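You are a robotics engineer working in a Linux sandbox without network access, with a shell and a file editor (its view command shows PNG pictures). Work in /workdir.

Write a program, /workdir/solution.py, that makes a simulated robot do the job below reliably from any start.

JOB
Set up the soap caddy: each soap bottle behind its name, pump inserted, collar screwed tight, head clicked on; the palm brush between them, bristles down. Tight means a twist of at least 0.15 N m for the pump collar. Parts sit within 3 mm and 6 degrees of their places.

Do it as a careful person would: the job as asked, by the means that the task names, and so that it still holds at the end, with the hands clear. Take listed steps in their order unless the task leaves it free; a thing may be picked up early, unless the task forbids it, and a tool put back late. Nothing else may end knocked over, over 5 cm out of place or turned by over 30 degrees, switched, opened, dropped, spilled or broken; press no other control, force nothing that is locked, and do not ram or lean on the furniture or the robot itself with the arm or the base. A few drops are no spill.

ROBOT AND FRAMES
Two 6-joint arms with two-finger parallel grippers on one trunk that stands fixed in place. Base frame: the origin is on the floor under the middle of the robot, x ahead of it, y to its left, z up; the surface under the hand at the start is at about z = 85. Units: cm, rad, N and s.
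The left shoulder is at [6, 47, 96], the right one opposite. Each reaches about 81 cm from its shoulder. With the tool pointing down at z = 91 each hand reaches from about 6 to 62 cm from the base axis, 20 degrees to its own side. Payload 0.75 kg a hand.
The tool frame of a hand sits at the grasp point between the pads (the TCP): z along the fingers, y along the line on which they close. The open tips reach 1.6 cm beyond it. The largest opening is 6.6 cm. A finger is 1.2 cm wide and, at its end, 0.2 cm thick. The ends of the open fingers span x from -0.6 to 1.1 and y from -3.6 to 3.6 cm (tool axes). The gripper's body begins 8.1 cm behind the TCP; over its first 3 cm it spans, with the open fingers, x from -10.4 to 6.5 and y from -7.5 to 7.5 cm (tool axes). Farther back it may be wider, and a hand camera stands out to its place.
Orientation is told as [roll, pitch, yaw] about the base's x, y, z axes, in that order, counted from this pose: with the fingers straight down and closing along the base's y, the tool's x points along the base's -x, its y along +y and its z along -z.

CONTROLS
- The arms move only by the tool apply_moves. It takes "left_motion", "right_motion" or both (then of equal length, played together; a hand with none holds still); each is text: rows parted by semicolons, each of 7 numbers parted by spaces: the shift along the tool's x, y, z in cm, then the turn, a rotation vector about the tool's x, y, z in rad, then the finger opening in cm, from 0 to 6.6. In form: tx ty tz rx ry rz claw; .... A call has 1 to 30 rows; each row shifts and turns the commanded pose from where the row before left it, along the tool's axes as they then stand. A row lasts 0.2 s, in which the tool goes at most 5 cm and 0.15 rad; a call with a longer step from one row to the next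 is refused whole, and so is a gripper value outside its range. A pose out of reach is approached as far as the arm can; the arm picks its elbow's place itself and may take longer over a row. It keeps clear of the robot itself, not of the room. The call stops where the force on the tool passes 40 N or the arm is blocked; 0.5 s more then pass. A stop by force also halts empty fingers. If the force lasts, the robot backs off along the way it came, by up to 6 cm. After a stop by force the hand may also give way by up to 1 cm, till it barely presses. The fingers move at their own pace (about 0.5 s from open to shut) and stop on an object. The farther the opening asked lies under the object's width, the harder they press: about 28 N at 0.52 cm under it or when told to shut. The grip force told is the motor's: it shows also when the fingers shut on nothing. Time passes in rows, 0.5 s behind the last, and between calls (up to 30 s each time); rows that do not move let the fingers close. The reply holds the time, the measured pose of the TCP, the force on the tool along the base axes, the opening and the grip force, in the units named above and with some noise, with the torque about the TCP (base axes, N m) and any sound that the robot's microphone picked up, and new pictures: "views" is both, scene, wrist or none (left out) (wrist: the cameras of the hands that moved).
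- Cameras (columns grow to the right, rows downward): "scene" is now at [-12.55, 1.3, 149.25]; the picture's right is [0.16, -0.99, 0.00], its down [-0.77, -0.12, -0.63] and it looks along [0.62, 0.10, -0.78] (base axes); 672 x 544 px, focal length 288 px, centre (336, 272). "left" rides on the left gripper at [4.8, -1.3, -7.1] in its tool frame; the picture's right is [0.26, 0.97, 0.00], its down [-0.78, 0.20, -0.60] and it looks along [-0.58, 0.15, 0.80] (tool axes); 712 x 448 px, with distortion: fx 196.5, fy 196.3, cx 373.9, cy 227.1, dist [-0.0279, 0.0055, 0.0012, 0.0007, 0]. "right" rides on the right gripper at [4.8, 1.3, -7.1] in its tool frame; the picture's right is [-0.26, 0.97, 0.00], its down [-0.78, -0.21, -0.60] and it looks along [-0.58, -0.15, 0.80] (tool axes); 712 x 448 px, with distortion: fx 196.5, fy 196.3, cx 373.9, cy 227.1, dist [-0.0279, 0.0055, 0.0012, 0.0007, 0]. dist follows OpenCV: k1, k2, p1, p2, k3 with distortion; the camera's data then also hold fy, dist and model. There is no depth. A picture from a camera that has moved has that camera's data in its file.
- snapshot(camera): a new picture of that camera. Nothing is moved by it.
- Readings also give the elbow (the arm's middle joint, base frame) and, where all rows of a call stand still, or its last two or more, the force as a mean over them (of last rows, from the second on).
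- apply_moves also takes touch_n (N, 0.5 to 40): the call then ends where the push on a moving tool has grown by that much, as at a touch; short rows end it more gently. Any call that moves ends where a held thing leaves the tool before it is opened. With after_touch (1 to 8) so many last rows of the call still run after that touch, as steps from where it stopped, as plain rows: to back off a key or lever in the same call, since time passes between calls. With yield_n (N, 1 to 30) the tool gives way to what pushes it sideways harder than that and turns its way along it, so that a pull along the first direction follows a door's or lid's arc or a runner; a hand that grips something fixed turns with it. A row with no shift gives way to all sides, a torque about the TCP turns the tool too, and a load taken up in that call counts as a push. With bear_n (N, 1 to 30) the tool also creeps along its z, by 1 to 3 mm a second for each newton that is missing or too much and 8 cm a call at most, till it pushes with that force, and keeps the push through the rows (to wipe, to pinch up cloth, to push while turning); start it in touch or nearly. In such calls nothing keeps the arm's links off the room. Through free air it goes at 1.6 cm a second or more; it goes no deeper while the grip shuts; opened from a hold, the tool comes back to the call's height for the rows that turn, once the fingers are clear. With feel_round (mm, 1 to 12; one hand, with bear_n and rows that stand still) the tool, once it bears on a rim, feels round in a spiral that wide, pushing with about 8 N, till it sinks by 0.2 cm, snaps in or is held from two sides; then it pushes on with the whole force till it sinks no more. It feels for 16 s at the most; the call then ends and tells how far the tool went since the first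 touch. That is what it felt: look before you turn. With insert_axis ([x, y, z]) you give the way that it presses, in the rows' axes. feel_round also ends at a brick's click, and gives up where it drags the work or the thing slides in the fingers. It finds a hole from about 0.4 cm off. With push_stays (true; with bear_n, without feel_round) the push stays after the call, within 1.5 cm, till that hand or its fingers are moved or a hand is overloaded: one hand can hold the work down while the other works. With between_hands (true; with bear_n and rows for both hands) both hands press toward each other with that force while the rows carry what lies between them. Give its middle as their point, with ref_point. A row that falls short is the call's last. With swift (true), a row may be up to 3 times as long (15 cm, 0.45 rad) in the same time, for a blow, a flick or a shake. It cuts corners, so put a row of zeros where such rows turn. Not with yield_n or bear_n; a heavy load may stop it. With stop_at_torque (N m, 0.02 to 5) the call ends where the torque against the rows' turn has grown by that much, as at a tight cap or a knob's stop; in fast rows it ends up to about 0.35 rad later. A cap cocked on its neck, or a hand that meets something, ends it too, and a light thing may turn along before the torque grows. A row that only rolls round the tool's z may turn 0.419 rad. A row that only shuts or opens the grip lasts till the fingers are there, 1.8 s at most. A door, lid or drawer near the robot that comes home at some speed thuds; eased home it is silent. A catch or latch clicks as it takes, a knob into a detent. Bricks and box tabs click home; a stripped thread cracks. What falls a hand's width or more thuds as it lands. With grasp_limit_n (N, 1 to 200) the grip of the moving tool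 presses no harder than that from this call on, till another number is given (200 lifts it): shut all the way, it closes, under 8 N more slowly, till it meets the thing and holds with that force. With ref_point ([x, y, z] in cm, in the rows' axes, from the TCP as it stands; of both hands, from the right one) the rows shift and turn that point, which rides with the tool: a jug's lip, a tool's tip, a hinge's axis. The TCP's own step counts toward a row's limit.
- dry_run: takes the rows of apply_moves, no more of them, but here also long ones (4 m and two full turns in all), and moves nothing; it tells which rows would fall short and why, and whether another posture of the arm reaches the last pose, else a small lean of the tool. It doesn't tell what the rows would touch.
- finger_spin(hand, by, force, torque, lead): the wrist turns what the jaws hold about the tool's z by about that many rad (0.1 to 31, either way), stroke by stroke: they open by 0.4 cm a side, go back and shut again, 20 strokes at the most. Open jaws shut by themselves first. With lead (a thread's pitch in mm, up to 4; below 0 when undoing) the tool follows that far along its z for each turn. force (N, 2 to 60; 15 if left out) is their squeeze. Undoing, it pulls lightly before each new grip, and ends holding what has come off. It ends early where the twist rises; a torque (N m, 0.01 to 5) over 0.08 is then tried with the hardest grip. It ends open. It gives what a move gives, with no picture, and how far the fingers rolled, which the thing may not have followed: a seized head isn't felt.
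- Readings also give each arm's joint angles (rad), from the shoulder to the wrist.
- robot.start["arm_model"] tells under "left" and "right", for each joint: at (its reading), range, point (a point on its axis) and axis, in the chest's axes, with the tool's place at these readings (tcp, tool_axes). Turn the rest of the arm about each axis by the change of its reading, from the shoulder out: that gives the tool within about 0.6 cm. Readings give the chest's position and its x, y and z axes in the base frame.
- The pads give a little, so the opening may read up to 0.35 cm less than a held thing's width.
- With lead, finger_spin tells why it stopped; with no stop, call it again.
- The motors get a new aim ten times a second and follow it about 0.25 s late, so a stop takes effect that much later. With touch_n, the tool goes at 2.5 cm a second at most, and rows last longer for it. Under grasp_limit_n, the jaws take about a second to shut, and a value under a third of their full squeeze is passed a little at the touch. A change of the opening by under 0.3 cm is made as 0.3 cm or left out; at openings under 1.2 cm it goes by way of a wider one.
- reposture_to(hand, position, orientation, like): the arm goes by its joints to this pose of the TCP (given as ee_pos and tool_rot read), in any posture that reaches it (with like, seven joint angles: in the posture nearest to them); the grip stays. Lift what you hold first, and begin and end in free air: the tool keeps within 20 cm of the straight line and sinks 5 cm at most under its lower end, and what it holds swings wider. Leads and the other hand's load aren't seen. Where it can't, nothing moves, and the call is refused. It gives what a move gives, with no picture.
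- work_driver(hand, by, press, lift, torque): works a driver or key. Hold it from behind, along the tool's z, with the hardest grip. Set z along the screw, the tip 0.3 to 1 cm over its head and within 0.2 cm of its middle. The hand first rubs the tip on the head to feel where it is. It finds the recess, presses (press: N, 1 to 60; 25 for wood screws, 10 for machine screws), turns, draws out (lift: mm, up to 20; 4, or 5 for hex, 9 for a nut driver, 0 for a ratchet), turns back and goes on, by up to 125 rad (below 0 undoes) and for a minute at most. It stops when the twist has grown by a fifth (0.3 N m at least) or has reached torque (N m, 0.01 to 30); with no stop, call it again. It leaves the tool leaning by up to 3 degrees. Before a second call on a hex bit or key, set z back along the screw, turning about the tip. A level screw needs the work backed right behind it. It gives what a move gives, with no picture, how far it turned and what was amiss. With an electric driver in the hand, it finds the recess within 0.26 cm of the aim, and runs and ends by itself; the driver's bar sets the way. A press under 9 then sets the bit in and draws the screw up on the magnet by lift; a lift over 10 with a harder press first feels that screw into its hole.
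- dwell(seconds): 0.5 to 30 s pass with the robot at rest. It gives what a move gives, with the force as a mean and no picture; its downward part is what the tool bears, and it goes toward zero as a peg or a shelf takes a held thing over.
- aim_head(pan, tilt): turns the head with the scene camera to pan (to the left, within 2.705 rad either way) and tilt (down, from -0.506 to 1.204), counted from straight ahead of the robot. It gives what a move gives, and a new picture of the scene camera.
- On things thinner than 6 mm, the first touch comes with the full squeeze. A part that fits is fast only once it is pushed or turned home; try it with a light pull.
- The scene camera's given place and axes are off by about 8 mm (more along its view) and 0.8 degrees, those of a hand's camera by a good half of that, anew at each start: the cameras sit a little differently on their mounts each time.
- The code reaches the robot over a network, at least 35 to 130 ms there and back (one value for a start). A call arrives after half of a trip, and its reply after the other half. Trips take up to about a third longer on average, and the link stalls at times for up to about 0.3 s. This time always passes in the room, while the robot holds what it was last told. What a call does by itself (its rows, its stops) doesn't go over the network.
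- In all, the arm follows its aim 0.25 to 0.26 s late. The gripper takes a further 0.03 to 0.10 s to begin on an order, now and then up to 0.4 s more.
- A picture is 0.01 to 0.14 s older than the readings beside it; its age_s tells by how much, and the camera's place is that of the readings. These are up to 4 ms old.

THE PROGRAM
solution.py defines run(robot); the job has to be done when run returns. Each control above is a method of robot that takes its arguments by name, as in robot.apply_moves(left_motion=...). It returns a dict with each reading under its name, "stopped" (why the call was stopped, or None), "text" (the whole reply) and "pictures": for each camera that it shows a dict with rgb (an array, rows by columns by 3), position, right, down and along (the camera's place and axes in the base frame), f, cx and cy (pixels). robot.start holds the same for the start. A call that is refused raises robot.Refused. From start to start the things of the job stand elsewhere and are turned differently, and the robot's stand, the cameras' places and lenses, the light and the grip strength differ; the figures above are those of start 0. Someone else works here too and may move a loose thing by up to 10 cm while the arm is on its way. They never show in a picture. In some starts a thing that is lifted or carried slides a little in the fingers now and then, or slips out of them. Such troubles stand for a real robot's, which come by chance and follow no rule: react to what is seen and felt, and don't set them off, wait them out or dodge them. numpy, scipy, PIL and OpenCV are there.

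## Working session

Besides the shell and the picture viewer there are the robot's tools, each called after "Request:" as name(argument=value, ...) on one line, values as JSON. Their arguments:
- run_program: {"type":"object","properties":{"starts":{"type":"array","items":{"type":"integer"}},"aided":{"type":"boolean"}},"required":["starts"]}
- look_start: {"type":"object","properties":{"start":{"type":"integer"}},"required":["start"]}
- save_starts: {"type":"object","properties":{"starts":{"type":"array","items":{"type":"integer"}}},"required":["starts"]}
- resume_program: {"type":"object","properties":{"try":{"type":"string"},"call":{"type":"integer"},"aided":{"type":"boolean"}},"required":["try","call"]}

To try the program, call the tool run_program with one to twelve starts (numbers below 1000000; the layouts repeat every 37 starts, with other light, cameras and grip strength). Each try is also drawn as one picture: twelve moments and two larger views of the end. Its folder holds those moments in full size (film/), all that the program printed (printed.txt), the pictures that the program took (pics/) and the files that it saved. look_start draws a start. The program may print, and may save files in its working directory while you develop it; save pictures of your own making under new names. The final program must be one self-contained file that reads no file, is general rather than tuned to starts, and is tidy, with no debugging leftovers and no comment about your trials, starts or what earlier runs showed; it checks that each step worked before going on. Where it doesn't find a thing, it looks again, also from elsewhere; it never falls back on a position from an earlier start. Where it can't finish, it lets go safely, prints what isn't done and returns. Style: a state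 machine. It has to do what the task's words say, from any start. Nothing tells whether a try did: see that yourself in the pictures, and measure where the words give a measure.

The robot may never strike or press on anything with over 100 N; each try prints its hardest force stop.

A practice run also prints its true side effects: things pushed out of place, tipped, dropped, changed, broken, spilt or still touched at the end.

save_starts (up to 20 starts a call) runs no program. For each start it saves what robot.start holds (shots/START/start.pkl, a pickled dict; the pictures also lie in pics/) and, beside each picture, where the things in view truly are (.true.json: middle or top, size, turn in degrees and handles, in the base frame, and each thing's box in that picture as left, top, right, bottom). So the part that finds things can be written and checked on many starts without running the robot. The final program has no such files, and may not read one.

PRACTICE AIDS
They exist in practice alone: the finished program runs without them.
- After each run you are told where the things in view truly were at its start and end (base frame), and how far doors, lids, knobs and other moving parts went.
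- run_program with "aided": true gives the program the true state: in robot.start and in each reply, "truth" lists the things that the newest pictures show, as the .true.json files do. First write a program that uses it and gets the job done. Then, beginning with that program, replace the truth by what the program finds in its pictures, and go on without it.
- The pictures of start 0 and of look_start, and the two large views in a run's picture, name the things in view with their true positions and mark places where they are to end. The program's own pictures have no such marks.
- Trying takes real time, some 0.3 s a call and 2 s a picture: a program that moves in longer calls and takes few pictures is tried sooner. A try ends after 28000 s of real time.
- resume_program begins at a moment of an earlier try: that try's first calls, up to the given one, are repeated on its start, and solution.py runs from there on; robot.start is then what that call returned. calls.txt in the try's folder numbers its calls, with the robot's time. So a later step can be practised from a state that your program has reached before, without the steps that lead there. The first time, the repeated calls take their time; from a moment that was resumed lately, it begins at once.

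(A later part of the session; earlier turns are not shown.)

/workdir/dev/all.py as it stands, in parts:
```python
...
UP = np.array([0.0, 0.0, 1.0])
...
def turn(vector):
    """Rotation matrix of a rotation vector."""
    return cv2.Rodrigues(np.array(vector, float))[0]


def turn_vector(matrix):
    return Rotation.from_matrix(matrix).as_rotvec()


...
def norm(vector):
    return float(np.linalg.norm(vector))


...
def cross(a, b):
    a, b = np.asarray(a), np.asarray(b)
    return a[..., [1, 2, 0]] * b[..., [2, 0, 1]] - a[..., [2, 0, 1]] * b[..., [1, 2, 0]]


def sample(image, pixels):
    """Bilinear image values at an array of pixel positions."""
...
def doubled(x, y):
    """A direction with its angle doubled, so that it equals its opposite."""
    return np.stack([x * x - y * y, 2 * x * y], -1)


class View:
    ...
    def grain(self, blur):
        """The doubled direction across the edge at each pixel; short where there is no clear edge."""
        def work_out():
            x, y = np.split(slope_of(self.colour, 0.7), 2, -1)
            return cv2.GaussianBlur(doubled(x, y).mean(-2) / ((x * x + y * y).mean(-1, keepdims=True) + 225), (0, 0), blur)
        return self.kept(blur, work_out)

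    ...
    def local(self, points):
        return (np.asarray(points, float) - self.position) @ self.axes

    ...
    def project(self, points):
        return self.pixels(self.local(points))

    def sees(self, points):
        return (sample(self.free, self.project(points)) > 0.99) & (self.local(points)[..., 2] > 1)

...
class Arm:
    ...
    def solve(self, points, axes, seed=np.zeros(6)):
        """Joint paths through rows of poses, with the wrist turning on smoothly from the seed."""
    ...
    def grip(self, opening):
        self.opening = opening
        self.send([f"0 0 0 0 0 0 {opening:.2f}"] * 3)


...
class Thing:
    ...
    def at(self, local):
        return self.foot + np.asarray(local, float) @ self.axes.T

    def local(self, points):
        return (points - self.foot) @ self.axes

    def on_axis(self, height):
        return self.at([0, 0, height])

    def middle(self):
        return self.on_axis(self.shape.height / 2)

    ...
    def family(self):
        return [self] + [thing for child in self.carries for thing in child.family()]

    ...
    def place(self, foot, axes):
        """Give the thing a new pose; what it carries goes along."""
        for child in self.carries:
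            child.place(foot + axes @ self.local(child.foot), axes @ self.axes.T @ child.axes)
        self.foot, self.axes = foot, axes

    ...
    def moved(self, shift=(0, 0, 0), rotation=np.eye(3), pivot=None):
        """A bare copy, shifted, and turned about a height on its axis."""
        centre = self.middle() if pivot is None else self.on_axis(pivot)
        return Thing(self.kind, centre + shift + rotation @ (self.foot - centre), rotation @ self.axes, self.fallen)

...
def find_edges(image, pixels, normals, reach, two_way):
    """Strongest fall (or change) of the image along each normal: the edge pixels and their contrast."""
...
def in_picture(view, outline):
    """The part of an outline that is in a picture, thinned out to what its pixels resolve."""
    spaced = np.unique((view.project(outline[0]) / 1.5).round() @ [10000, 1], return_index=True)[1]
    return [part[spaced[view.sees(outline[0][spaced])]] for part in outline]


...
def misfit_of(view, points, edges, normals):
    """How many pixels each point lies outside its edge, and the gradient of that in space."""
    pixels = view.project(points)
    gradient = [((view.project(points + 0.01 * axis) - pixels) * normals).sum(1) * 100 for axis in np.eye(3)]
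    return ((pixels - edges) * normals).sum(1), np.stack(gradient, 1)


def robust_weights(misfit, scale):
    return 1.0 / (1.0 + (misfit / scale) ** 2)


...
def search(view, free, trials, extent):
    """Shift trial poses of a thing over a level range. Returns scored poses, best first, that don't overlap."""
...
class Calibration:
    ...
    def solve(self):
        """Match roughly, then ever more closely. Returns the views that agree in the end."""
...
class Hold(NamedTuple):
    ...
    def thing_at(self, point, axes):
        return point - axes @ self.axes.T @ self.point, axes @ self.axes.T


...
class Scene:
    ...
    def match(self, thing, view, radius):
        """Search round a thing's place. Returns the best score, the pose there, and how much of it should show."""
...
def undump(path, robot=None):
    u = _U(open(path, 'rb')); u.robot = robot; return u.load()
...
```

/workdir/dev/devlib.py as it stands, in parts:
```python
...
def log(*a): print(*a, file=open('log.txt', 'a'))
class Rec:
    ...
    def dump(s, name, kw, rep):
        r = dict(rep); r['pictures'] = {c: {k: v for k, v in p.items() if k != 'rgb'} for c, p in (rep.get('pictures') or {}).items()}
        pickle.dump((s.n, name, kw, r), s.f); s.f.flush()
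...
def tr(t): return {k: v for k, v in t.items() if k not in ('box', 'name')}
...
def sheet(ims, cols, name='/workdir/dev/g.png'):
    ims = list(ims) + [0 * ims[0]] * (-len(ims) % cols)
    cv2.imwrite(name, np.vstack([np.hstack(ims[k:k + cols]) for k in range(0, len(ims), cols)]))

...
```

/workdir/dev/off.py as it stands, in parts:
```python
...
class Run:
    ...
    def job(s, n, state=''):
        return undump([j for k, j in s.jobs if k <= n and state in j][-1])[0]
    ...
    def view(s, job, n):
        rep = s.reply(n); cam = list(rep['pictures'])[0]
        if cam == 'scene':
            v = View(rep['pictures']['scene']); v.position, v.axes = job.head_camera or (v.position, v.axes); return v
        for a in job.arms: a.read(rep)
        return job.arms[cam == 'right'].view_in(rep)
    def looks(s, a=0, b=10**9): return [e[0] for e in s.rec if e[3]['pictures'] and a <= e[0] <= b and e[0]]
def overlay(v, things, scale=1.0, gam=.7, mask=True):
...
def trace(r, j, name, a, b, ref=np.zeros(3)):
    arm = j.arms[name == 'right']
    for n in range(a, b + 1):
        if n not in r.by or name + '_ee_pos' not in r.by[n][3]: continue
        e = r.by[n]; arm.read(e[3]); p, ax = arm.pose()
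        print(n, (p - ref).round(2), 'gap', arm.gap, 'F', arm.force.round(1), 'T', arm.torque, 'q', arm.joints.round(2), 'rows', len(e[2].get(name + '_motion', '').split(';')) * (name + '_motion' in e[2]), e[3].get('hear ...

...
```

```bash
cd /workdir/dev && cat > w5.py <<'E'
from off import *
from multiprocessing import Pool
import copy
def trace_of(part, view):
    outline = in_picture(view, part.outline(view, part.family()[1:], 0.06))
    pixels, normals = view.outline(*outline)
    edges, strength = find_edges(view.colour, pixels, normals, max(2, 0.15 * view.focal[0] / norm(part.middle()-view.position)), True)
    misfit, gradient = misfit_of(view, outline[0], edges, normals)
    points = outline[0] - gradient * (misfit / (gradient ** 2).sum(1))[:, None]
    good = (strength > 12) & ((sample(view.grain(0.3), edges) * doubled(*normals.T)).sum(1) > 0.15)
    return part.local(points[good]), outline[1][good] @ part.axes, outline[2][good] @ part.axes
def track(part, trace, view, spread, frame, pivot, reaches):
    spread = np.array(spread) + 1e-5; change = np.zeros(6)
    for reach in reaches:
        centre = part.on_axis(pivot)
        points, t, o = part.at(trace[0]), trace[1] @ part.axes.T, trace[2] @ part.axes.T
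        seen = view.sees(points); points, t, o = points[seen], t[seen], o[seen]
        if len(points) < 5: return 0.0, part
        pixels, normals = view.outline(points, t, o)
        edges, strength = find_edges(view.colour, pixels, normals, reach, True); good = strength > 8
        misfit, gradient = misfit_of(view, points[good], edges[good], normals[good])
        J = np.c_[gradient @ frame, cross(points[good] - centre, gradient) @ frame]
        W = J.T * robust_weights(misfit, reach / 3) * 0.5
        step = -np.linalg.solve(np.diag(spread ** -2.) + W @ J, change / spread ** 2 + W @ misfit)
        part = part.moved(frame @ step[:3], turn(frame @ step[3:]), pivot); change += step
    return robust_weights(misfit, 0.7).sum() / len(trace[0]), part
def one(f):
    out=[]
    for name,part,hold,items in undump(f):
        n0,v0,p0,ax0,g0,_=items[0]; part.place(*hold.thing_at(p0,ax0)); tr=trace_of(part,v0); pv=hold.grip.height
        for n,v,p,ax,g,line in items[1:]:
            part.place(*hold.thing_at(p,ax))
            still=track(part,tr,v,[0]*6,ax,pv,(2,))[0]
            starts=[part.moved(-s*UP,turn(w*ax[:,1]),pv) for s,w in product((0,.3,.6,1.),(0,-.15,.15))]
            best,pose=max((track(s,tr,v,(.25,.03,.25,.02,.1,.05),ax,pv,(9,6,4,3,2,2)) for s in starts),key=lambda r:r[0])
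            d=(pose.on_axis(pv)-part.on_axis(pv))@ax*10; w=np.degrees(turn_vector(pose.axes@part.axes.T)@ax)
            out.append((name,n0,n,part.kind,len(tr[0]),still,best,d,w,g-g0,line))
    return out
if __name__=='__main__':
    R=sum(Pool(2).map(one,sorted(glob.glob('holds/*.pkl')),1),[]); pickle.dump(R,open('w5.pkl','wb'))
    for k in ('bottle','insert','collar','head','brush'):
        S=[r for r in R if k in r[3] and r[6]-r[5]<.15]; P=lambda a:np.percentile(a,[2,10,50,90,98]).round(2)
        print(k,len(S),'n',P([r[4] for r in S]),'still',P([r[5] for r in S]),'d',P([norm(r[7]) for r in S]),'w',P([norm(r[8]) for r in S]))
    last=None
    for r in R:
        if (r[6]-r[5]>=.15 or r[5]<.4) and not(last and last[:2]==r[:2] and norm(last[7]-r[7])<.6 and norm(last[8]-r[8])<2): print(r[0][2:],*r[1:5],'%.2f %.2f'%r[5:7],r[7].round(1),r[8].round(0),'g%.2f'%r[9],r[10].split(':')[-1]); last=r
E
time python3 w5.py
```

```text
bottle 105 n [186.68 265.   308.   360.   380.  ] still [0.49 0.58 0.69 0.77 0.8 ] d [0.07 0.15 0.34 0.99 7.58] w [0.08 0.14 0.37 0.7  3.05]
insert 58 n [ 33.96  55.4  137.   200.5  220.  ] still [0.46 0.52 0.66 0.8  0.81] d [0.11 0.24 0.57 2.69 5.48] w [0.03 0.23 0.63 2.56 8.12]
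collar 87 n [ 90.  104.2 119.  136.  145. ] still [0.63 0.68 0.79 0.89 0.92] d [0.07 0.12 0.36 0.76 0.97] w [0.16 0.25 0.62 1.17 3.55]
head 126 n [ 49.  75.  97. 119. 132.] still [0.53 0.61 0.76 0.86 0.93] d [0.08 0.11 0.34 1.12 1.76] w [0.13 0.24 0.57 1.49 5.12]
brush 30 n [173.  177.5 201.  251.3 254. ] still [0.52 0.58 0.65 0.7  0.75] d [0.05 0.08 0.38 1.13 1.61] w [0.11 0.15 0.66 1.54 1.99]
4_start0 87 96 insert 171 0.51 0.69 [ 0.8 -0.1 -0.6] [-0.  1.  0.] g0.00 -3.6,6.1,5.9 t16 tilt 15.8
4_start10 84 89 insert 157 0.58 0.74 [2.  0.1 0.8] [ 0. -3. -1.] g0.03 -5.0,2.4,7.7 t15 tilt 17.7
4_start10 84 91 insert 157 0.56 0.72 [1.8 0.2 1.7] [ 0. -3. -1.] g0.03 -4.5,1.1,2.8 t3 tilt 0.4
4_start10 257 262 insert 105 0.57 0.76 [0.7 0.1 2.1] [ 0. -1. -1.] g0.00 -3.4,4.1,-0.4 tilt 0.2
4_start10 544 547 head 91 0.61 0.87 [ 0.4 -0.  -0.7] [-0. -2.  1.] g0.00 -2.9,3.9,1.6 y-1 tilt 0.9
4_start14 55 72 dish bottle 366 0.42 0.63 [-0.4  0.2  0.3] [0. 2. 0.] g0.00 0.1,4.4,1.3 t2 tilt 1.8
4_start14 98 103 insert 128 0.54 0.69 [-0.1  0.1  0.2] [ 0. -0. -0.] g0.00 -0.1,2.6,5.5 t17 tilt 17.5
4_start14 98 105 insert 128 0.38 0.64 [2.7 0.1 0.4] [ 0. -0. -0.] g0.00 2.0,4.0,0.2 tilt 0.6
4_start14 140 143 collar 124 0.10 0.82 [2.1 0.2 0.4] [ 0. -4. -0.] g-0.02 0.4,3.8,0.4 t4 tilt 3.9
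4_start14 325 328 hand bottle 218 0.04 0.56 [ 5.1 -0.  -4.7] [-0.  7. -0.] g-0.13 2.9,1.5,16.3 t25 tilt 26.7
4_start14 325 332 hand bottle 218 0.06 0.55 [ 4.3 -0.  -4.4] [-0.  7.  0.] g-0.13 2.2,3.6,6.0 t8 tilt 9.3
4_start2 55 60 dish bottle 289 0.49 0.67 [-1.   0.4  1.6] [0. 1. 0.] g-0.02 3.8,-2.6,1.0 tilt 0.3
4_start2 456 472 head 95 0.50 0.70 [-0.8 -0.2  1.1] [ 0. -0.  1.] g0.00 4.4,-2.5,0.5 y0 tilt 0.3
4_start4 85 90 insert 196 0.54 0.74 [ 0.4 -0.1 -0. ] [-0. -1.  0.] g0.00 2.4,2.2,4.0 t17 tilt 16.6
4_start4 448 451 head 79 0.56 0.84 [-0.6  0.   1.3] [ 0.  0. -1.] g0.00 2.3,1.4,0.6 y1 tilt 0.8
4_start4 448 453 head 79 0.49 0.85 [ 0.2 -0.   0.3] [ 0.  0. -0.] g0.00 2.1,1.9,0.9 y1 tilt 0.5
4_start4 448 455 head 79 0.59 0.86 [-0.5  0.   1.2] [-0.  0. -0.] g0.00 1.6,1.5,0.7 y0 tilt 0.2
4_start6 84 87 insert 206 0.55 0.82 [ 0.2 -0.  -0.7] [-0.  0.  0.] g0.00 9.8,-1.0,5.6 t17 tilt 17.1
4_start6 84 89 insert 206 0.51 0.80 [ 1.  -0.2 -1.6] [-0. -1.  1.] g0.00 10.2,-1.0,5.7 t18 tilt 17.0
4_start6 84 91 insert 206 0.48 0.78 [ 0.   0.  -0.1] [0. 1. 0.] g0.00 9.4,-2.0,-0.2 tilt 0.7
4_start6 309 314 insert 54 0.46 0.73 [ 0.7  0.2 -1.4] [-0.  1.  1.] g0.00 6.1,0.3,5.1 t17 tilt 17.0
4_start6 309 316 insert 54 0.48 0.71 [ 0.5  0.2 -0.4] [ 0.  0. -0.] g0.00 7.2,-0.4,0.8 tilt 0.3
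4_start6 549 568 head 102 0.55 0.78 [-0.2  0.1  0.3] [0. 3. 0.] g0.00 7.5,-1.8,1.3 y1 t3 tilt 0.1
4_start6 549 595 head 102 0.58 0.85 [-0.3  0.1 -0. ] [1. 1. 1.] g0.00 7.0,-2.3,-0.5 y1 tilt 0.1
4_start6 549 697 head 102 0.40 0.66 [-0.3 -0.  -0.8] [0. 6. 1.] g0.00 7.6,-2.4,0.6 y2 t3 tilt 0.6
4_start6 549 717 head 102 0.46 0.71 [-0.5  0.1 -0.3] [1. 4. 1.] g0.00 7.6,-1.7,0.3 y2 t4 tilt 0.5
4_start6 549 745 head 102 0.43 0.61 [-0.5 -0.  -0.9] [0. 7. 1.] g0.00 8.2,-3.4,0.5 y3 t5 tilt 1.6
4_start7 257 260 dish bottle 337 0.39 0.67 [-1.2  0.1  0.7] [ 0.  1. -1.] g-0.03 3.6,1.7,10.4 t18 tilt 19.0
4_start7 257 262 dish bottle 337 0.41 0.68 [-0.8  0.2  0.8] [2. 0. 2.] g-0.03 3.4,2.4,1.0 tilt 1.2
4_start7 257 264 dish bottle 337 0.38 0.72 [-0.2  0.2  0.6] [ 0. -0. -1.] g-0.03 4.8,2.5,-0.4 tilt 0.8
4_start7 290 295 insert 125 0.54 0.72 [0.1 0.1 0.5] [ 0. -0. -1.] g0.00 3.4,4.1,0.2 tilt 0.5
4_start7 330 333 collar 122 0.38 0.69 [-0.5 -0.   0.5] [-0. -3.  0.] g-0.03 3.1,4.1,1.2 t3 tilt 2.1
4_start7 461 491 head 99 0.48 0.69 [-0.3 -0.   0.3] [-0.  3. -1.] g0.00 2.0,2.7,0.9 y1 t3 tilt 0.2
4_start8 88 91 insert 106 0.27 0.59 [0.4 0.2 0.7] [ 0. -0. -3.] g-0.03 0.3,2.5,3.8 t17 tilt 13.7
4_start8 88 93 insert 106 0.26 0.63 [0.1 0.3 1.8] [ 0. -1. -2.] g-0.03 1.6,1.9,4.6 t18 tilt 14.7
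4_start8 88 95 insert 106 0.26 0.64 [ 1.7  0.1 -0.3] [ 0. -3. -2.] g-0.03 1.5,1.8,1.1 tilt 3.4
4_start8 131 136 collar 141 0.30 0.82 [ 0.5 -0.1  1.3] [ 0. -0. -0.] g0.00 -0.8,3.9,2.2 tilt 2.0
4_start9 125 128 collar 118 0.48 0.83 [-0.6  0.1  0.5] [-0.  2. -0.] g0.00 4.5,-2.1,1.3 t2 tilt 1.7
4_start9 125 130 collar 118 0.40 0.81 [-0.3 -0.1  0. ] [ 0.  3. -1.] g0.00 4.6,-2.5,1.9 t2 tilt 1.3
4_start9 238 245 hand bottle 264 0.28 0.56 [ 1.5 -0.1 -4.5] [-0. -2.  1.] g-0.16 5.7,-4.3,12.0 t15 tilt 18.1
4_start9 238 247 hand bottle 264 0.35 0.54 [ 4.8 -0.1 -3.4] [-0. -2.  1.] g-0.13 5.8,-4.0,4.5 t3 tilt 0.7
4_start9 238 255 hand bottle 264 0.28 0.51 [ 4.   0.  -3.2] [-0.  0.  1.] g-0.16 5.0,-3.1,3.3 tilt 2.8
4_start9 288 291 insert 132 0.39 0.79 [ 1.1  0.1 -0.8] [ 0. -1. -1.] g0.02 4.6,-1.4,-0.7 tilt 0.7
4_start9 327 330 collar 126 0.05 0.78 [2.3 0.1 0.9] [ 0.  0. -1.] g0.00 3.3,-3.0,0.1 tilt 1.1
4_start9 327 332 collar 126 0.04 0.82 [1.9 0.  1.5] [ 0.  0. -1.] g0.00 2.7,-2.9,0.5 tilt 0.9
4_start9 533 540 head 66 0.68 0.85 [-0.3  0.1  0.7] [ 1. -0.  2.] g0.00 3.5,-2.2,0.2 y1 tilt 0.3
4_start9 566 581 brush 173 0.45 0.64 [ 0.1  0.2 -1. ] [-0.  2. -0.] g0.00 2.7,-2.0,5.0 t12 tilt 11.7
7_start11 89 92 insert 59 0.46 0.74 [-0.3 -0.   3.6] [-0. -2.  1.] g0.00 -0.0,-3.8,4.0 t18 tilt 17.6
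7_start11 89 94 insert 59 0.55 0.73 [-0.1  0.   1. ] [-0. -0.  0.] g0.00 2.0,-2.4,0.4 t2 tilt 0.7
7_start11 89 96 insert 59 0.53 0.72 [-0.2  0.  -0.2] [-0.  2.  1.] g0.00 1.0,-4.0,-0.7 tilt 0.5
7_start11 234 237 hand bottle 342 0.64 0.80 [-0.3 -0.   0.4] [ 0. -0. -0.] g0.00 1.3,-4.6,0.6 tilt 0.4
7_start11 528 565 head 123 0.64 0.85 [ 0.1 -0.1  0.1] [-0.  2.  0.] g0.00 0.3,-4.1,0.5 y-2 t2 tilt 0.2
7_start11 636 641 head 107 0.17 0.78 [ 0.7 -0.   1.6] [-0. -4.  1.] g0.00 1.3,-4.1,2.9 y-1 t5 tilt 0.4
7_start11 760 765 brush 209 0.26 0.55 [-0.2  0.  -1.3] [ 0. -2. -2.] g-0.02 2.4,-3.8,8.9 t16 tilt 20.6
7_start11 760 767 brush 209 0.24 0.66 [ 0.1 -0.1 -0.3] [ 0. -2. -3.] g-0.02 2.0,-3.5,2.1 t3 tilt 3.2
7_start12 87 90 insert 32 0.51 0.68 [-0.5  0.1  7.9] [ 0. -9. -1.] g0.00 -1.0,-2.1,3.3 t16 tilt 16.5
7_start12 128 131 collar 123 0.61 0.80 [ 0.1  0.  -0.3] [ 0.  4. -1.] g0.00 -1.0,-2.7,0.1 tilt 0.4
7_start12 463 466 head 76 0.62 0.89 [-0.1  0.1  0.7] [-1.  0.  0.] g0.00 -2.9,-2.0,-0.1 y1 t3 tilt 0.1
7_start12 525 536 brush 220 0.13 0.71 [ 0.9 -0.   0. ] [-0. -4. -2.] g0.00 -3.2,-1.0,2.6 t4 tilt 0.3
7_start14 394 397 hand bottle 279 0.41 0.71 [ 1.7  0.2 -1. ] [ 0. -1.  0.] g-0.03 2.5,2.3,2.7 tilt 1.0
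7_start14 563 566 hand bottle 285 0.50 0.67 [-0.1 -0.2  1.1] [-0.  1. -0.] g0.00 0.4,5.0,2.3 tilt 0.9
7_start14 598 603 head 94 0.75 0.92 [-0.1  0.1  0.4] [-1.  0.  1.] g0.00 1.3,3.9,0.1 y0 tilt 0.3
7_start14 648 655 head 40 0.50 0.76 [ 0.9 -0.  -0.9] [-0.  0.  0.] g0.00 1.9,5.3,0.6 y-1 tilt 0.3
7_start14 648 667 head 40 0.33 0.90 [ 0.7 -0.  -0.3] [ 1. -0.  1.] g0.00 2.3,4.7,0.6 y-0 tilt 0.3
7_start14 694 711 brush 181 0.22 0.66 [-0.5  0.1 -0.5] [0. 5. 0.] g0.00 7.5,4.5,8.1 t15 tilt 0.2
7_start14 694 720 brush 181 0.15 0.67 [-0.8  0.1 -1. ] [0. 8. 0.] g0.00 8.4,5.1,10.2 t20 tilt 2.0
7_start14 694 736 brush 181 0.09 0.47 [-0.9  0.1 -2. ] [-0.  9.  0.] g-0.02 8.6,5.0,12.0 t26 tilt 11.3
7_start15 281 284 insert 181 0.29 0.61 [-0.  -0.   0.8] [-0. -2.  1.] g0.00 -1.4,2.2,5.8 t17 tilt 16.6
7_start15 281 288 insert 181 0.28 0.60 [ 0.2 -0.   1.6] [-0. -3.  1.] g0.00 -1.0,3.0,0.8 tilt 0.3
7_start15 551 589 head 102 0.58 0.78 [0.1 0.  0. ] [-0.  1. -0.] g0.00 0.0,2.0,-0.6 y1 tilt 0.2
7_start17 86 89 insert 63 0.39 0.55 [-0.2  0.1 -0. ] [ 0.  2. -1.] g0.00 -5.2,1.3,4.1 t15 tilt 16.1
7_start17 86 91 insert 63 0.27 0.44 [0.  0.  0.3] [-0. 11.  0.] g0.00 -5.4,0.5,3.8 t17 tilt 17.3
7_start17 86 93 insert 63 0.43 0.66 [-0.1  0.   0.7] [-0.  4. -2.] g0.00 -5.1,0.8,-1.1 tilt 0.3
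7_start17 319 330 insert 171 0.40 0.57 [ 0.3 -0.1 -0.4] [-0.  0.  1.] g0.00 -4.8,2.1,-0.4 tilt 0.8
7_start17 706 715 brush 204 0.54 0.70 [-0.3  0.   0. ] [ 0. -0.  0.] g0.00 -4.6,-0.7,2.1 tilt 3.7
7_start18 87 90 insert 128 0.20 0.73 [-0.1 -0.1 -0.5] [ 0. -0.  1.] g-0.03 3.0,-1.4,8.4 t16 tilt 15.5
7_start19 55 58 dish bottle 338 0.04 0.23 [-0.5 -0.   7.6] [ 2.  3. -7.] g-0.81 19.3,-20.9,22.3 t50 tilt 26.8
7_start19 55 60 dish bottle 338 0.03 0.21 [0.6 0.2 2.8] [ 1. 20. -2.] g-0.81 20.2,-21.1,20.5 t50 tilt 25.3
7_start19 55 62 dish bottle 338 0.04 0.15 [4.8 0.5 6.1] [ 1. 23. -1.] g-0.81 19.7,-21.0,21.6 t50 tilt 25.3
7_start19 231 234 collar 132 0.16 0.84 [ 0.8 -0.1  2.2] [ 0.  1. -0.] g0.00 3.5,-5.5,1.0 tilt 1.1
7_start19 231 236 collar 132 0.19 0.87 [ 0.3 -0.   3.2] [ 0. -0. -0.] g0.00 5.0,-5.2,1.8 tilt 1.5
7_start19 231 238 collar 132 0.10 0.85 [ 0.6 -0.1  2.5] [ 0.  0. -0.] g0.00 4.3,-5.4,0.8 tilt 1.8
7_start19 548 551 head 108 0.59 0.90 [ 0.1 -0.1  0.3] [-0.  0.  0.] g0.00 4.3,-5.2,0.8 y0 tilt 0.8
7_start20 273 276 insert 214 0.59 0.84 [-0.1  0.1  0.6] [ 0.  0. -0.] g0.00 0.6,-3.5,3.4 t18 tilt 17.4
7_start20 273 278 insert 214 0.59 0.79 [0.2 0.1 0. ] [ 0.  0. -0.] g0.01 1.4,-2.7,0.5 tilt 0.6
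7_start20 273 280 insert 214 0.61 0.78 [0.1 0.1 0.6] [ 0.  0. -0.] g0.01 0.9,-2.5,0.3 tilt 0.6
7_start20 472 477 head 99 0.61 0.80 [-0.2 -0.   0.8] [-0. -1.  0.] g0.00 1.2,-4.9,0.1 y-1 tilt 0.4
7_start21 320 323 collar 118 0.66 0.81 [-0.   0.   0.4] [ 0.  1. -0.] g0.00 1.8,2.1,-0.8 tilt 1.1
7_start21 445 452 head 132 0.56 0.74 [-0.3 -0.2  1.4] [-0. -1.  1.] g0.00 0.3,2.5,0.8 y1 tilt 0.1
7_start21 445 524 head 132 0.60 0.88 [ 0.  -0.1  0.3] [ 0. -1. -0.] g0.00 -1.6,2.2,0.6 y1 tilt 0.2
7_start21 552 559 head 114 0.57 0.76 [-0.2 -0.1  1. ] [-1. -1.  1.] g0.00 1.1,2.9,-0.1 y2 tilt 0.3
7_start21 652 673 head 111 0.59 0.79 [-0.5 -0.2  1.4] [-1. -0.  1.] g0.00 0.2,2.9,0.1 y2 tilt 0.1
7_start25 117 120 insert 202 0.32 0.76 [2.  0.1 0.4] [ 0. -2. -0.] g0.00 4.5,5.7,4.3 t17 tilt 16.3
7_start25 117 124 insert 202 0.38 0.73 [1.9 0.2 1. ] [ 0. -3. -0.] g0.00 3.1,6.4,0.6 tilt 2.0
7_start25 481 565 head 88 0.06 0.10 [-0.5 -0.  -0.6] [ 0. 10.  0.] g-1.70 4.1,17.7,25.2 y-94 t86 tilt 0.5
7_start25 705 708 head 42 0.60 0.88 [ 1.1 -0.  -1.3] [-0.  1.  0.] g0.00 2.7,4.5,-0.2 y0 tilt 1.1
7_start25 705 710 head 42 0.58 0.87 [ 0.8 -0.  -0.7] [ 0. -1. -0.] g0.00 2.7,3.9,-1.4 y-1 tilt 0.4
7_start25 705 712 head 42 0.52 0.85 [ 1.4 -0.  -1.5] [-0.  1.  0.] g0.00 2.9,4.1,-1.1 y-0 tilt 0.3
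real	0m26.089s
user	0m49.231s
sys	0m1.585s
```

```bash
cd /workdir && grep -v 'follow' runs/027_start21/log.txt | awk -F'[][]' '$2>=445' | grep -v 'stock\|hold \|fit.*head' | cut -c1-170 | head -120 | awk '{printf "%s | ", $0; if (NR%2==0) print ""}' | sed 's/  */ /g'
```

```text
[446] CARRY seat the head of the dish bottle t=799.4 cpu=40 | [448] fit 0.97 1 caddy:-0.1,3.2,0.3 y0 | 
 [448] fit 0.81 1 dish bottle:-0.8,2.7,1.2 | [448] fit 0.89 1 insert:-0.5,3.0,0.1 | 
 [448] locate True 1 caddy:-0.1,3.2,0.3 y0 dish bottle:-0.8,2.7,1.2 insert:-0.5,3.0,0.1 | [450] fit 0.96 2 caddy:0.2,3.2,0.8 y0 | 
 [450] fit 0.82 2 dish bottle:-1.2,3.9,1.6 | [450] fit 0.85 2 insert:-0.5,2.9,0.2 | 
 [450] locate True 2 caddy:0.2,3.2,0.8 y0 dish bottle:-1.2,3.9,1.6 insert:-0.5,2.9,0.2 | [450] SEAT seat the head of the dish bottle t=805.9 cpu=41 | 
 [452] fit 0.52 1 insert:-0.6,3.0,0.2 | [452] refine insert:-0.6,3.0,0.2 | 
 [457] lower 0.95 xy [ 0.04 -0.124] F [ 3.4 -3.8 6.7] | [460] fit 0.48 1 insert:-0.6,3.0,0.2 | 
 [460] refine insert:-0.6,3.0,0.2 | [465] lower 0.92 xy [ 0.017 -0.014] F [ 4.6 -3.4 5.3] | 
 [468] fit 0.4 1 insert:-1.3,3.4,0.2 | [468] refine insert:-1.6,3.0,0.2 | 
 [477] lower 0.92 xy [0.029 0.011] F [ 3.7 -3.7 5.3] | [480] fit 0.4 1 insert:-1.4,3.3,0.2 | 
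 [480] refine insert:-1.6,3.0,0.2 | [491] lower 1.26 xy [-0.008 -0.119] F [ 2.3 -1. 4.4] | 
 [494] fit 0.36 1 insert:-1.4,3.3,0.2 | [494] refine insert:-1.6,3.0,0.2 | 
 [499] lower 0.93 xy [0.06 0.02] F [ 4.9 -2.8 6.7] | [502] fit 0.28 1 insert:-1.6,3.1,0.2 | 
 [502] refine insert:-1.6,3.0,0.2 | [513] lower 0.92 xy [ 0.086 -0.06 ] F [ 3.9 -3.3 5.1] | 
 [516] fit 0.36 1 insert:-1.1,3.7,0.2 | [516] refine insert:-1.6,3.0,0.2 | 
 [520] lower 1.31 xy [-0.078 -0.02 ] F [ 3.5 -3.2 3.1] | [522] SEAT seat the head of the dish bottle t=887.4 cpu=42 | 
 [535] lower 0.04 xy [ 0.357 -0.305] F [-2.5 2.8 13.9] | [535] LET_GO seat the head of the dish bottle t=903.3 cpu=42 | 
 [537] grip left 4.2 4.15 | [540] inspect [0.86 0.31] head:-4.6,5.3,0.0 y1 | 
[540] SURVEY seat the head of the dish bottle t=909.2 cpu=43 | [542] CHOOSE seat the head of the dish bottle t=None cpu=43 | 
[542] PLAN seat the head of the dish bottle t=None cpu=43 | [542] PICK seat the head of the dish bottle t=None cpu=43 | 
 [544] locate True 1 head:-0.4,1.1,0.1 y1 | [546] locate True 2 head:-0.4,1.2,0.4 y1 | 
 [549] locate True 3 head:-0.3,1.3,0.7 y1 | [551] grip left 0 2.25 | 
[553] CARRY seat the head of the dish bottle t=927.5 cpu=44 | [555] fit 0.92 1 caddy:-0.2,3.4,0.5 y0 | 
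 [555] fit 0.75 1 dish bottle:-0.1,3.6,1.2 | [555] fit 1.0 1 insert:-0.3,2.8,-0.1 | 
 [555] locate True 1 caddy:-0.2,3.4,0.5 y0 dish bottle:-0.1,3.6,1.2 insert:-0.3,2.8,-0.1 | [557] fit 0.9 2 caddy:-0.0,3.2,0.1 y0 | 
 [557] fit 0.82 2 dish bottle:-0.8,3.3,0.9 | [557] fit 0.96 2 insert:-0.3,2.7,-0.1 | 
 [557] locate True 2 caddy:-0.0,3.2,0.1 y0 dish bottle:-0.8,3.3,0.9 insert:-0.3,2.7,-0.1 | [557] SEAT seat the head of the dish bottle t=933.6 cpu=44 | 
 [559] fit 0.0 1 insert:-0.3,2.7,-0.1 | [559] refine insert:-0.3,2.7,-0.1 | 
 [565] lower 1.03 xy [ 0.038 -0.067] F [ 4.6 -2.9 4. ] | [568] fit 0.48 1 insert:-0.5,2.4,-0.1 | 
 [568] refine insert:-0.5,2.4,-0.1 | [573] lower 0.92 xy [ 0.056 -0.007] F [ 1.4 -1.8 3.3] | 
 [576] fit 0.52 1 insert:-0.6,3.2,-0.1 | [576] refine insert:-0.6,3.2,-0.1 | 
 [581] lower 0.9 xy [ 0.034 -0.033] F [ 2.2 -1.7 5.6] | [584] fit 0.48 1 insert:-1.3,3.5,-0.1 | 
 [584] refine insert:-1.3,3.5,-0.1 | [592] lower 1.0 xy [ 0.285 -0.045] F [ 2.4 -2.6 4. ] | 
 [595] fit 0.52 1 insert:-1.4,2.4,-0.1 | [595] refine insert:-1.4,2.4,-0.1 | 
 [601] lower 1.0 xy [ 0.021 -0.003] F [ 3.6 -3.3 4.1] | [604] fit 0.48 1 insert:-0.7,2.9,-0.1 | 
 [604] refine insert:-0.7,2.9,-0.1 | [611] lower 0.99 xy [ 0.015 -0.03 ] F [ 3.8 -3.1 3.4] | 
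 [614] fit 0.48 1 insert:-1.2,2.6,-0.1 | [614] refine insert:-1.2,2.6,-0.1 | 
 [621] lower 0.93 xy [ 0.125 -0.115] F [ 4.4 -3.8 5.4] | [623] SEAT seat the head of the dish bottle t=1008.3 cpu=45 | 
 [635] lower 0.02 xy [ 0.303 -0.302] F [-2. 3.5 10.2] | [635] LET_GO seat the head of the dish bottle t=1023.3 cpu=45 | 
 [637] grip left 4.2 4.15 | [640] inspect [0.92 0.28] head:-3.6,4.6,0.0 y2 | 
[640] SURVEY seat the head of the dish bottle t=1029.0 cpu=45 | [642] CHOOSE seat the head of the dish bottle t=None cpu=46 | 
[642] PLAN seat the head of the dish bottle t=None cpu=46 | [642] PICK seat the head of the dish bottle t=None cpu=46 | 
 [644] locate True 1 head:-0.8,1.1,0.2 y0 | [646] locate True 2 head:-0.7,1.3,0.5 y1 | 
 [649] locate True 3 head:-0.7,1.3,0.6 y1 | [651] grip left 0 2.27 | 
[653] CARRY seat the head of the dish bottle t=1048.4 cpu=46 | [655] fit 0.91 1 caddy:0.2,3.3,0.2 y0 | 
 [655] fit 0.83 1 dish bottle:-1.4,3.3,0.8 | [655] fit 0.87 1 insert:-0.8,2.9,0.1 | 
 [655] locate True 1 caddy:0.2,3.3,0.2 y0 dish bottle:-1.4,3.3,0.8 insert:-0.8,2.9,0.1 | [657] fit 0.96 2 caddy:0.1,3.3,-0.1 y0 | 
 [657] fit 0.9 2 dish bottle:-0.8,2.7,0.7 | [657] fit 0.89 2 insert:-0.8,2.3,-0.4 | 
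 [657] locate True 2 caddy:0.1,3.3,-0.1 y0 dish bottle:-0.8,2.7,0.7 insert:-0.8,2.3,-0.4 | [657] SEAT seat the head of the dish bottle t=1055.3 cpu=47 | 
 [659] fit 0.8 1 insert:-0.9,2.0,-0.5 | [659] refine insert:-0.9,2.0,-0.5 | 
 [670] lower 0.95 xy [0.149 0.059] F [ 2.8 -3.5 5.3] | [673] fit 0.48 1 insert:-0.1,2.3,-0.5 | 
 [673] refine insert:-0.1,2.3,-0.5 | [681] lower 0.93 xy [ 0.076 -0.083] F [ 3.8 -3.3 5.9] | 
 [684] fit 0.44 1 insert:-0.1,2.3,-0.5 | [684] refine insert:-0.1,2.3,-0.5 | 
 [691] lower 1.14 xy [ 0.041 -0.081] F [ 2.7 -3.1 6.7] | [694] fit 0.44 1 insert:-0.1,2.3,-0.5 | 
 [694] refine insert:-0.1,2.3,-0.5 | [702] lower 0.91 xy [ 0.093 -0.089] F [ 3.6 -3.9 5.7] | 
 [705] fit 0.44 1 insert:-0.2,2.1,-0.5 | [705] refine insert:-0.2,2.1,-0.5 | 
 [714] lower 0.97 xy [0.043 0.022] F [ 3.3 -3.2 5.6] | [717] fit 0.48 1 insert:-0.0,2.5,-0.5 | 
 [717] refine insert:-0.0,2.5,-0.5 | [723] lower 0.96 xy [ 0.072 -0.001] F [ 3.3 -3.2 5.3] | 
 [726] fit 0.48 1 insert:0.1,2.7,-0.5 | [726] refine insert:0.1,2.7,-0.5 | 
 [736] lower 0.67 xy [ 0.127 -0.042] F [ 2.2 -2.8 6.3] | [738] press True F [ 3.09 -1.96 15.06] | 
```

```bash
cd /workdir && cat > dev/w6.py <<'E'
import glob,re,sys
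for f in sorted(glob.glob('runs/%s_*/log.txt'%sys.argv[1])):
    out=f[5:-8]+': '; st=''
    for l in open(f):
        m=re.match(r'\[(\d+)\] ([A-Z_]+) (.*) t=',l)
        if m: st=m[2]+' '+m[3]; out+=' |' if m[2]=='SEAT' and sys.argv[2] in st else ''
        if sys.argv[2] in st.split(' of ')[0]:
            m=re.search(r'lower (\S+)',l)
            if m: out+=' '+m[1]
            m=re.search(r'press (\S+) F \[.* (\S+) *\]',l)
            if m: out+=' P'+m[1][0]
            m=re.search(r'inspect \[ *(\S+) +(\S+)',l)
            if m: out+=' i'+m[2].strip(']')
    print(out)
E
python3 dev/w6.py '02[47]' head; python3 dev/w6.py '027' collar
```

```text
024_start0: 
024_start10:  | 0.72 PT i0.19 | 0.85 0.81 PT i0.04
024_start12: 
024_start13: 
024_start14: 
024_start2:  | 0.95 0.99 0.76 PT i0.13 | 0.57 PT i0.16
024_start4:  | 0.75 PT i0.16 | 0.74 PT i0.1
024_start5: 
024_start6:  | 0.73 PT i0.05 | 0.98 1.01 1.31 0.97 1.04 0.94 0.94 1.29 0.95 1.31 | 0.92 0.96 0.93 0.92 0.88 0.92 1.24 1.07 0.83 PT i0.05
024_start7:  | 1.41 1.35 1.34 1.31 1.26 1.28 0.52 PT i-0.17
024_start8: 
024_start9:  | 0.76 PT i0.13 | 0.69 PT i0.05
027_start11:  | 0.94 0.98 0.85 0.64 PT i0.11 | 0.95 0.97 0.97 0.97 0.93 1.07 1.0 | -0.14 i0.1 | 1.05 0.91 1.31 0.87 0.97 0.91 1.2 | 1.25 0.65 PT i0.09
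027_start12:  | 0.62 PT i0.03 | 0.8 PT i0.12
027_start14:  | 0.91 0.79 PT i0.23 | 0.95 0.64 PT i0.08
027_start15:  | 0.51 PF i0.47 PT i0.2 | 1.01 0.96 1.05 1.05 0.9 0.77 PT i0.15
027_start17:  | 0.92 0.82 PT i0.16 | 0.91 0.88 0.92 0.89 0.93 1.25 1.0 | -0.04 i0.16 | 0.76 PT i0.12
027_start18: 
027_start19:  | 0.66 PT i-0.03 | 0.6 PT i0.02
027_start20:  | 0.42 PT i0.17 | 0.85 PT i0.1
027_start21:  | 0.95 0.92 0.92 1.26 0.93 0.92 1.31 | 0.04 i0.31 | 1.03 0.92 0.9 1.0 1.0 0.99 0.93 | 0.02 i0.28 | 0.95 0.93 1.14 0.91 0.97 0.96 0.67 PT i0.03 | 1.39 1.38 1.42 1.43 1.42 1.4 1.41 | 0.07 i0.21 | 0.84 PF i-0.11
027_start25:  | 0.8 PT i0.08 | 1.02 1.02 0.97 0.99 1.0 0.98 1.36 | -0.13 i0.02 | 0.04 | -0.03 | 0.83 PT i0.03
027_start11:  | -0.09 i-0.02 | 0.01 i-0.01
027_start12:  | 0.04 i-0.07 | -0.04 i-0.05
027_start14:  | -0.04 i-0.03 | 0.15 i0.14 | 0.02 i0.1
027_start15:  | -0.05 i0.01 | 2.61 0.51 i0.05
027_start17:  | 0.18 i0.23 | -0.08 i0.12 | 0.06 i0.03
027_start18: 
027_start19:  | 0.08 i-0.06 | 0.53 i-0.07
027_start20:  | 0.27 i0.01 | -0.03 i0.05
027_start21:  | 0.04 i0.04 | -0.04 i-0.03
027_start25:  | 0.48 i0.03 | 0.03 i0.01
```

```bash
cd /workdir && grep -v 'follow' runs/027_start21/log.txt | awk -F'[][]' '$2>=745 || /SETBACK/' | grep -v 'stock\|hold ' | cut -c1-150 | head -76 | awk '{printf "%s | ", $0; if (NR%2==0) print ""}' | sed 's/  */ /g; s/seat the head of the hand bottle//g; s/cpu=[0-9]*//g' | tail -30
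```

```text
 [758] locate True 1 caddy:1.4,4.9,-0.0 y0 hand bottle:8.7,2.4,0.5 insert:11.9,5.5,-0.4 | [760] fit 0.56 1 head:0.6,3.6,-0.1 y-0 | 
 [760] fit 0.87 2 caddy:1.1,3.5,0.1 y0 | [760] fit 0.42 2 hand bottle:8.8,2.1,0.8 | 
 [760] fit 0.38 2 insert:12.1,6.0,-0.3 | [760] locate True 2 caddy:1.1,3.5,0.1 y0 hand bottle:8.8,2.1,0.8 insert:12.1,6.0,-0.3 | 
[760] SEAT  t=1178.0  | [762] fit 0.6 1 head:0.0,4.3,1.5 y-0 | 
 [762] fit 0.19 1 insert:12.2,5.8,-0.3 | [762] refine insert:12.1,6.0,-0.3 | 
 [767] lower 1.39 xy [ 0.091 -0.012] F [3. 2.7 7.3] | [770] fit 0.56 1 head:-0.2,4.0,1.2 y-1 | 
 [770] fit 0.24 1 insert:11.8,6.1,-0.3 | [770] refine insert:12.1,6.0,-0.3 | 
 [774] lower 1.38 xy [ 0.065 -0.081] F [3.9 3.1 4.3] | [777] fit 0.56 1 head:-0.1,3.3,1.0 y-1 | 
 [777] fit 0.2 1 insert:12.1,5.9,-0.3 | [777] refine insert:12.1,6.0,-0.3 | 
 [781] lower 1.42 xy [0.143 0.012] F [3.1 3.4 6. ] | [784] fit 0.52 1 head:0.0,4.4,0.4 y-1 | 
 [784] fit 0.08 1 insert:12.0,6.0,-0.3 | [784] refine insert:12.1,6.0,-0.3 | 
 [789] lower 1.43 xy [-0.076 0.053] F [3.6 3.1 7.8] | [792] fit 0.52 1 head:-0.0,3.6,0.5 y-1 | 
 [792] fit 0.16 1 insert:11.0,5.0,-0.3 | [792] refine insert:11.1,5.0,-0.3 | 
 [797] lower 1.42 xy [ 0.05 -0.052] F [3.6 3.5 4.9] | [800] fit 0.56 1 head:-0.1,4.4,0.6 y-0 | 
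 [800] fit 0.16 1 insert:11.0,5.0,-0.3 | [800] refine insert:11.1,5.0,-0.3 | 
 [804] lower 1.4 xy [ 0.046 -0.002] F [4.4 3.2 5.2] | [807] fit 0.56 1 head:-0.6,3.5,1.3 y-0 | 
 [807] fit 0.12 1 insert:11.0,4.9,-0.3 | [807] refine insert:11.1,5.0,-0.3 | 
 [812] lower 1.41 xy [0.009 0.053] F [3. 3.3 6.6] | [814] SEAT  t=1239.2  | 
 [816] fit 0.56 1 head:0.6,2.3,0.9 y-1 | [824] lower 0.07 xy [0.282 0.259] F [-2. -4.6 14.2] | 
[824] LET_GO  t=1252.2  | [826] grip right 4.2 4.17 | 
 [828] fit 0.97 1 head:-0.3,0.8,2.1 y-1 | [829] inspect [0.97 0.21] head:-1.6,-1.3,0.0 y-1 | 
[829] SURVEY  t=1258.1  | [831] CHOOSE  t=None  | 
[831] PLAN  t=None  | [831] PICK  t=None  | 
 [833] fit 1.0 1 head:1.3,2.5,0.0 y0 | [833] locate True 1 head:1.3,2.5,0.0 y0 | 
 [835] fit 0.96 2 head:1.3,3.0,-0.4 y0 | [835] locate True 2 head:1.3,3.0,-0.4 y0 | 
 [838] fit 0.92 3 head:1.3,3.0,-0.3 y-0 | [838] locate True 3 head:1.3,3.0,-0.3 y-0 | 
 [840] grip right 0 2.27 | [841] fit 0.36 1 head:1.0,3.6,-1.0 y-0 | 
[842] CARRY  t=1276.5  | [844] fit 0.4 1 head:0.4,4.4,-0.7 y-1 | 
 [844] fit 0.98 1 caddy:0.9,4.1,0.2 y0 | [844] fit 0.91 1 hand bottle:1.4,4.2,0.9 | 
 [844] fit 0.08 1 insert:3.9,8.7,-0.2 | [844] locate False 1 caddy:0.9,4.1,0.2 y0 hand bottle:1.4,4.2,0.9 insert:4.6,8.1,-0.1 | 
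```

```bash
cd /workdir && grep -v 'follow' runs/027_start21/log.txt | awk -F'[][]' '($2>=741 && $2<=758) || ($2>=845 && $2<=880)' | grep -v 'hold \|fit.*head:' | cut -c1-130 | awk '{printf "%s | ", $0; if (NR%2==0) print ""}' | sed 's/  */ /g; s/ the head of the hand bottle//g; s/cpu=[0-9]*//g' | head -32; cd dev; cat > w2.py <<'E'
from off import *
ims=[]; r=Run(27,21)
for n,jn in ((755,753),(758,753),(760,760),(844,842),(848,845),(866,864)):
    n=min(r.looks(n-3),key=lambda k:abs(k-n)); j=r.job(jn)
    v=r.view(j,n); arm=v.arm; b=j.scene.one('hand bottle')
    c=v.project(b.on_axis(12)).astype(int); im=overlay(v,b.family(),3.0); im=cv2.copyMakeBorder(im,300,300,300,300,0)[c[1]*3+50:c[1]*3+550,c[0]*3+60:c[0]*3+540].copy()
    cv2.putText(im,str(n),(5,20),0,.7,(0,255,255),2); ims.append(im)
sheet(ims,3)
E
python3 w2.py
```

```text
 [743] inspect [0.83 0.03] head:0.3,1.8,-0.5 y1 t2 | [743] SURVEY seat the head of the dish bottle t=1152.0  | 
 [745] stock caddy:0.1,3.3,-0.1 y0 dish bottle:-1.8,1.7,0.7 insert:0.1,1.7,-0.5 collar:0.2,1.7,-0.5 head:0.3,1.8,-0.5 y1 t2 hand | [745] CHOOSE seat the head of the dish bottle t=None  | 
[745] PLAN seat t=None  | [745] PICK seat t=None  | 
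 [747] locate True 1 head:0.7,3.5,0.1 y-6 | [749] locate True 2 head:0.8,3.5,0.2 y-0 | 
 [752] locate True 3 head:0.8,3.6,0.2 y-0 | [754] grip right 0 2.27 | 
[756] CARRY seat t=1170.9  | [758] fit 1.0 1 caddy:1.4,4.9,-0.0 y0 | 
 [758] fit 0.56 1 hand bottle:8.7,2.4,0.5 | [758] fit 0.48 1 insert:11.9,5.5,-0.4 | 
 [758] locate True 1 caddy:1.4,4.9,-0.0 y0 hand bottle:8.7,2.4,0.5 insert:11.9,5.5,-0.4 | [846] fit 0.96 2 caddy:0.6,4.1,0.6 y0 | 
 [846] fit 0.97 2 hand bottle:0.1,4.3,1.6 | [846] fit 0.31 2 insert:2.2,8.8,0.4 | 
 [846] locate False 2 caddy:0.6,4.1,0.6 y0 hand bottle:0.1,4.3,1.6 insert:3.4,8.2,0.5 | [846] RECOVER seat t=1282.5  | 
[846] SURVEY seat t=1282.5  | [847] stock caddy:0.6,4.1,0.6 y0 dish bottle:-1.1,2.5,1.4 insert:0.8,2.4,0.3 collar:0.9,2.5,0.3 head:1.1,2.6,-0.7 y1 hand bottle | 
[847] CARRY seat t=None  | [849] fit 1.0 1 caddy:0.8,4.5,0.6 y0 | 
 [849] fit 0.95 1 hand bottle:0.1,4.4,1.6 | [849] fit 0.29 1 insert:3.3,5.9,0.3 | 
 [849] locate False 1 caddy:0.8,4.5,0.6 y0 hand bottle:0.1,4.4,1.6 insert:3.4,8.3,0.5 | [851] fit 0.96 2 caddy:0.6,4.2,0.7 y0 | 
 [851] fit 0.96 2 hand bottle:0.2,4.1,1.9 | [851] fit 0.19 2 insert:3.2,7.8,0.7 | 
 [851] locate False 2 caddy:0.6,4.2,0.7 y0 hand bottle:0.2,4.1,1.9 insert:3.4,8.0,0.9 | [851] RECOVER seat t=1287.5  | 
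[851] SURVEY seat t=1287.5  | [852] stock caddy:0.6,4.2,0.7 y0 dish bottle:-1.2,2.6,1.6 insert:0.8,2.5,0.4 collar:0.8,2.6,0.4 head:1.0,2.7,-0.6 y1 hand bottle | 
[852] CARRY seat t=None  | [854] fit 1.0 1 caddy:0.4,4.3,0.7 y0 | 
 [854] fit 0.95 1 hand bottle:-0.2,3.9,1.8 | [854] fit 0.37 1 insert:2.3,6.1,0.4 | 
 [854] locate True 1 caddy:0.4,4.3,0.7 y0 hand bottle:-0.2,3.9,1.8 insert:2.3,6.1,0.4 | [856] fit 0.98 2 caddy:0.6,3.4,1.5 y0 | 
 [856] fit 0.99 2 hand bottle:-0.1,3.4,2.7 | [856] fit 0.67 2 insert:0.7,3.6,0.9 | 
 [856] locate True 2 caddy:0.6,3.4,1.5 y0 hand bottle:-0.1,3.4,2.7 insert:0.7,3.6,0.9 | [856] SEAT seat t=1293.2  | 
 [858] fit 1.0 1 insert:-0.2,3.5,0.8 | [858] refine insert:-0.2,3.5,0.8 | 
 [867] lower 0.84 xy [0.038 0.101] F [4.4 3.4 3.9] | [870] press False F [ 2.26 2.19 18.21] | 
[870] LET_GO seat t=1310.3  | [872] grip right 4.2 4.17 | 
 [875] inspect [ 0.5 -0.11] head:-0.8,3.2,-5.2 y-0 | [875] SURVEY seat t=1316.3  | 
 [877] stock caddy:0.6,3.4,1.5 y0 dish bottle:-1.1,1.8,2.3 insert:0.8,1.7,1.2 collar:0.9,1.7,1.2 head:1.0,1.8,0.2 y1 hand bottle: | [877] CHOOSE seat t=None  | 
[877] CLICK click t=None  | [879] fit 0.94 1 caddy:0.1,3.9,1.2 y0 | 
 [879] fit 1.0 1 hand bottle:0.6,3.5,2.2 | [879] fit 0.0 1 insert:-1.5,4.6,0.4 | 
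 [879] locate False 1 caddy:0.1,3.9,1.2 y0 hand bottle:0.6,3.5,2.2 insert:-1.5,4.6,0.4 head:-1.1,4.3,-5.6 y-0 | 
```

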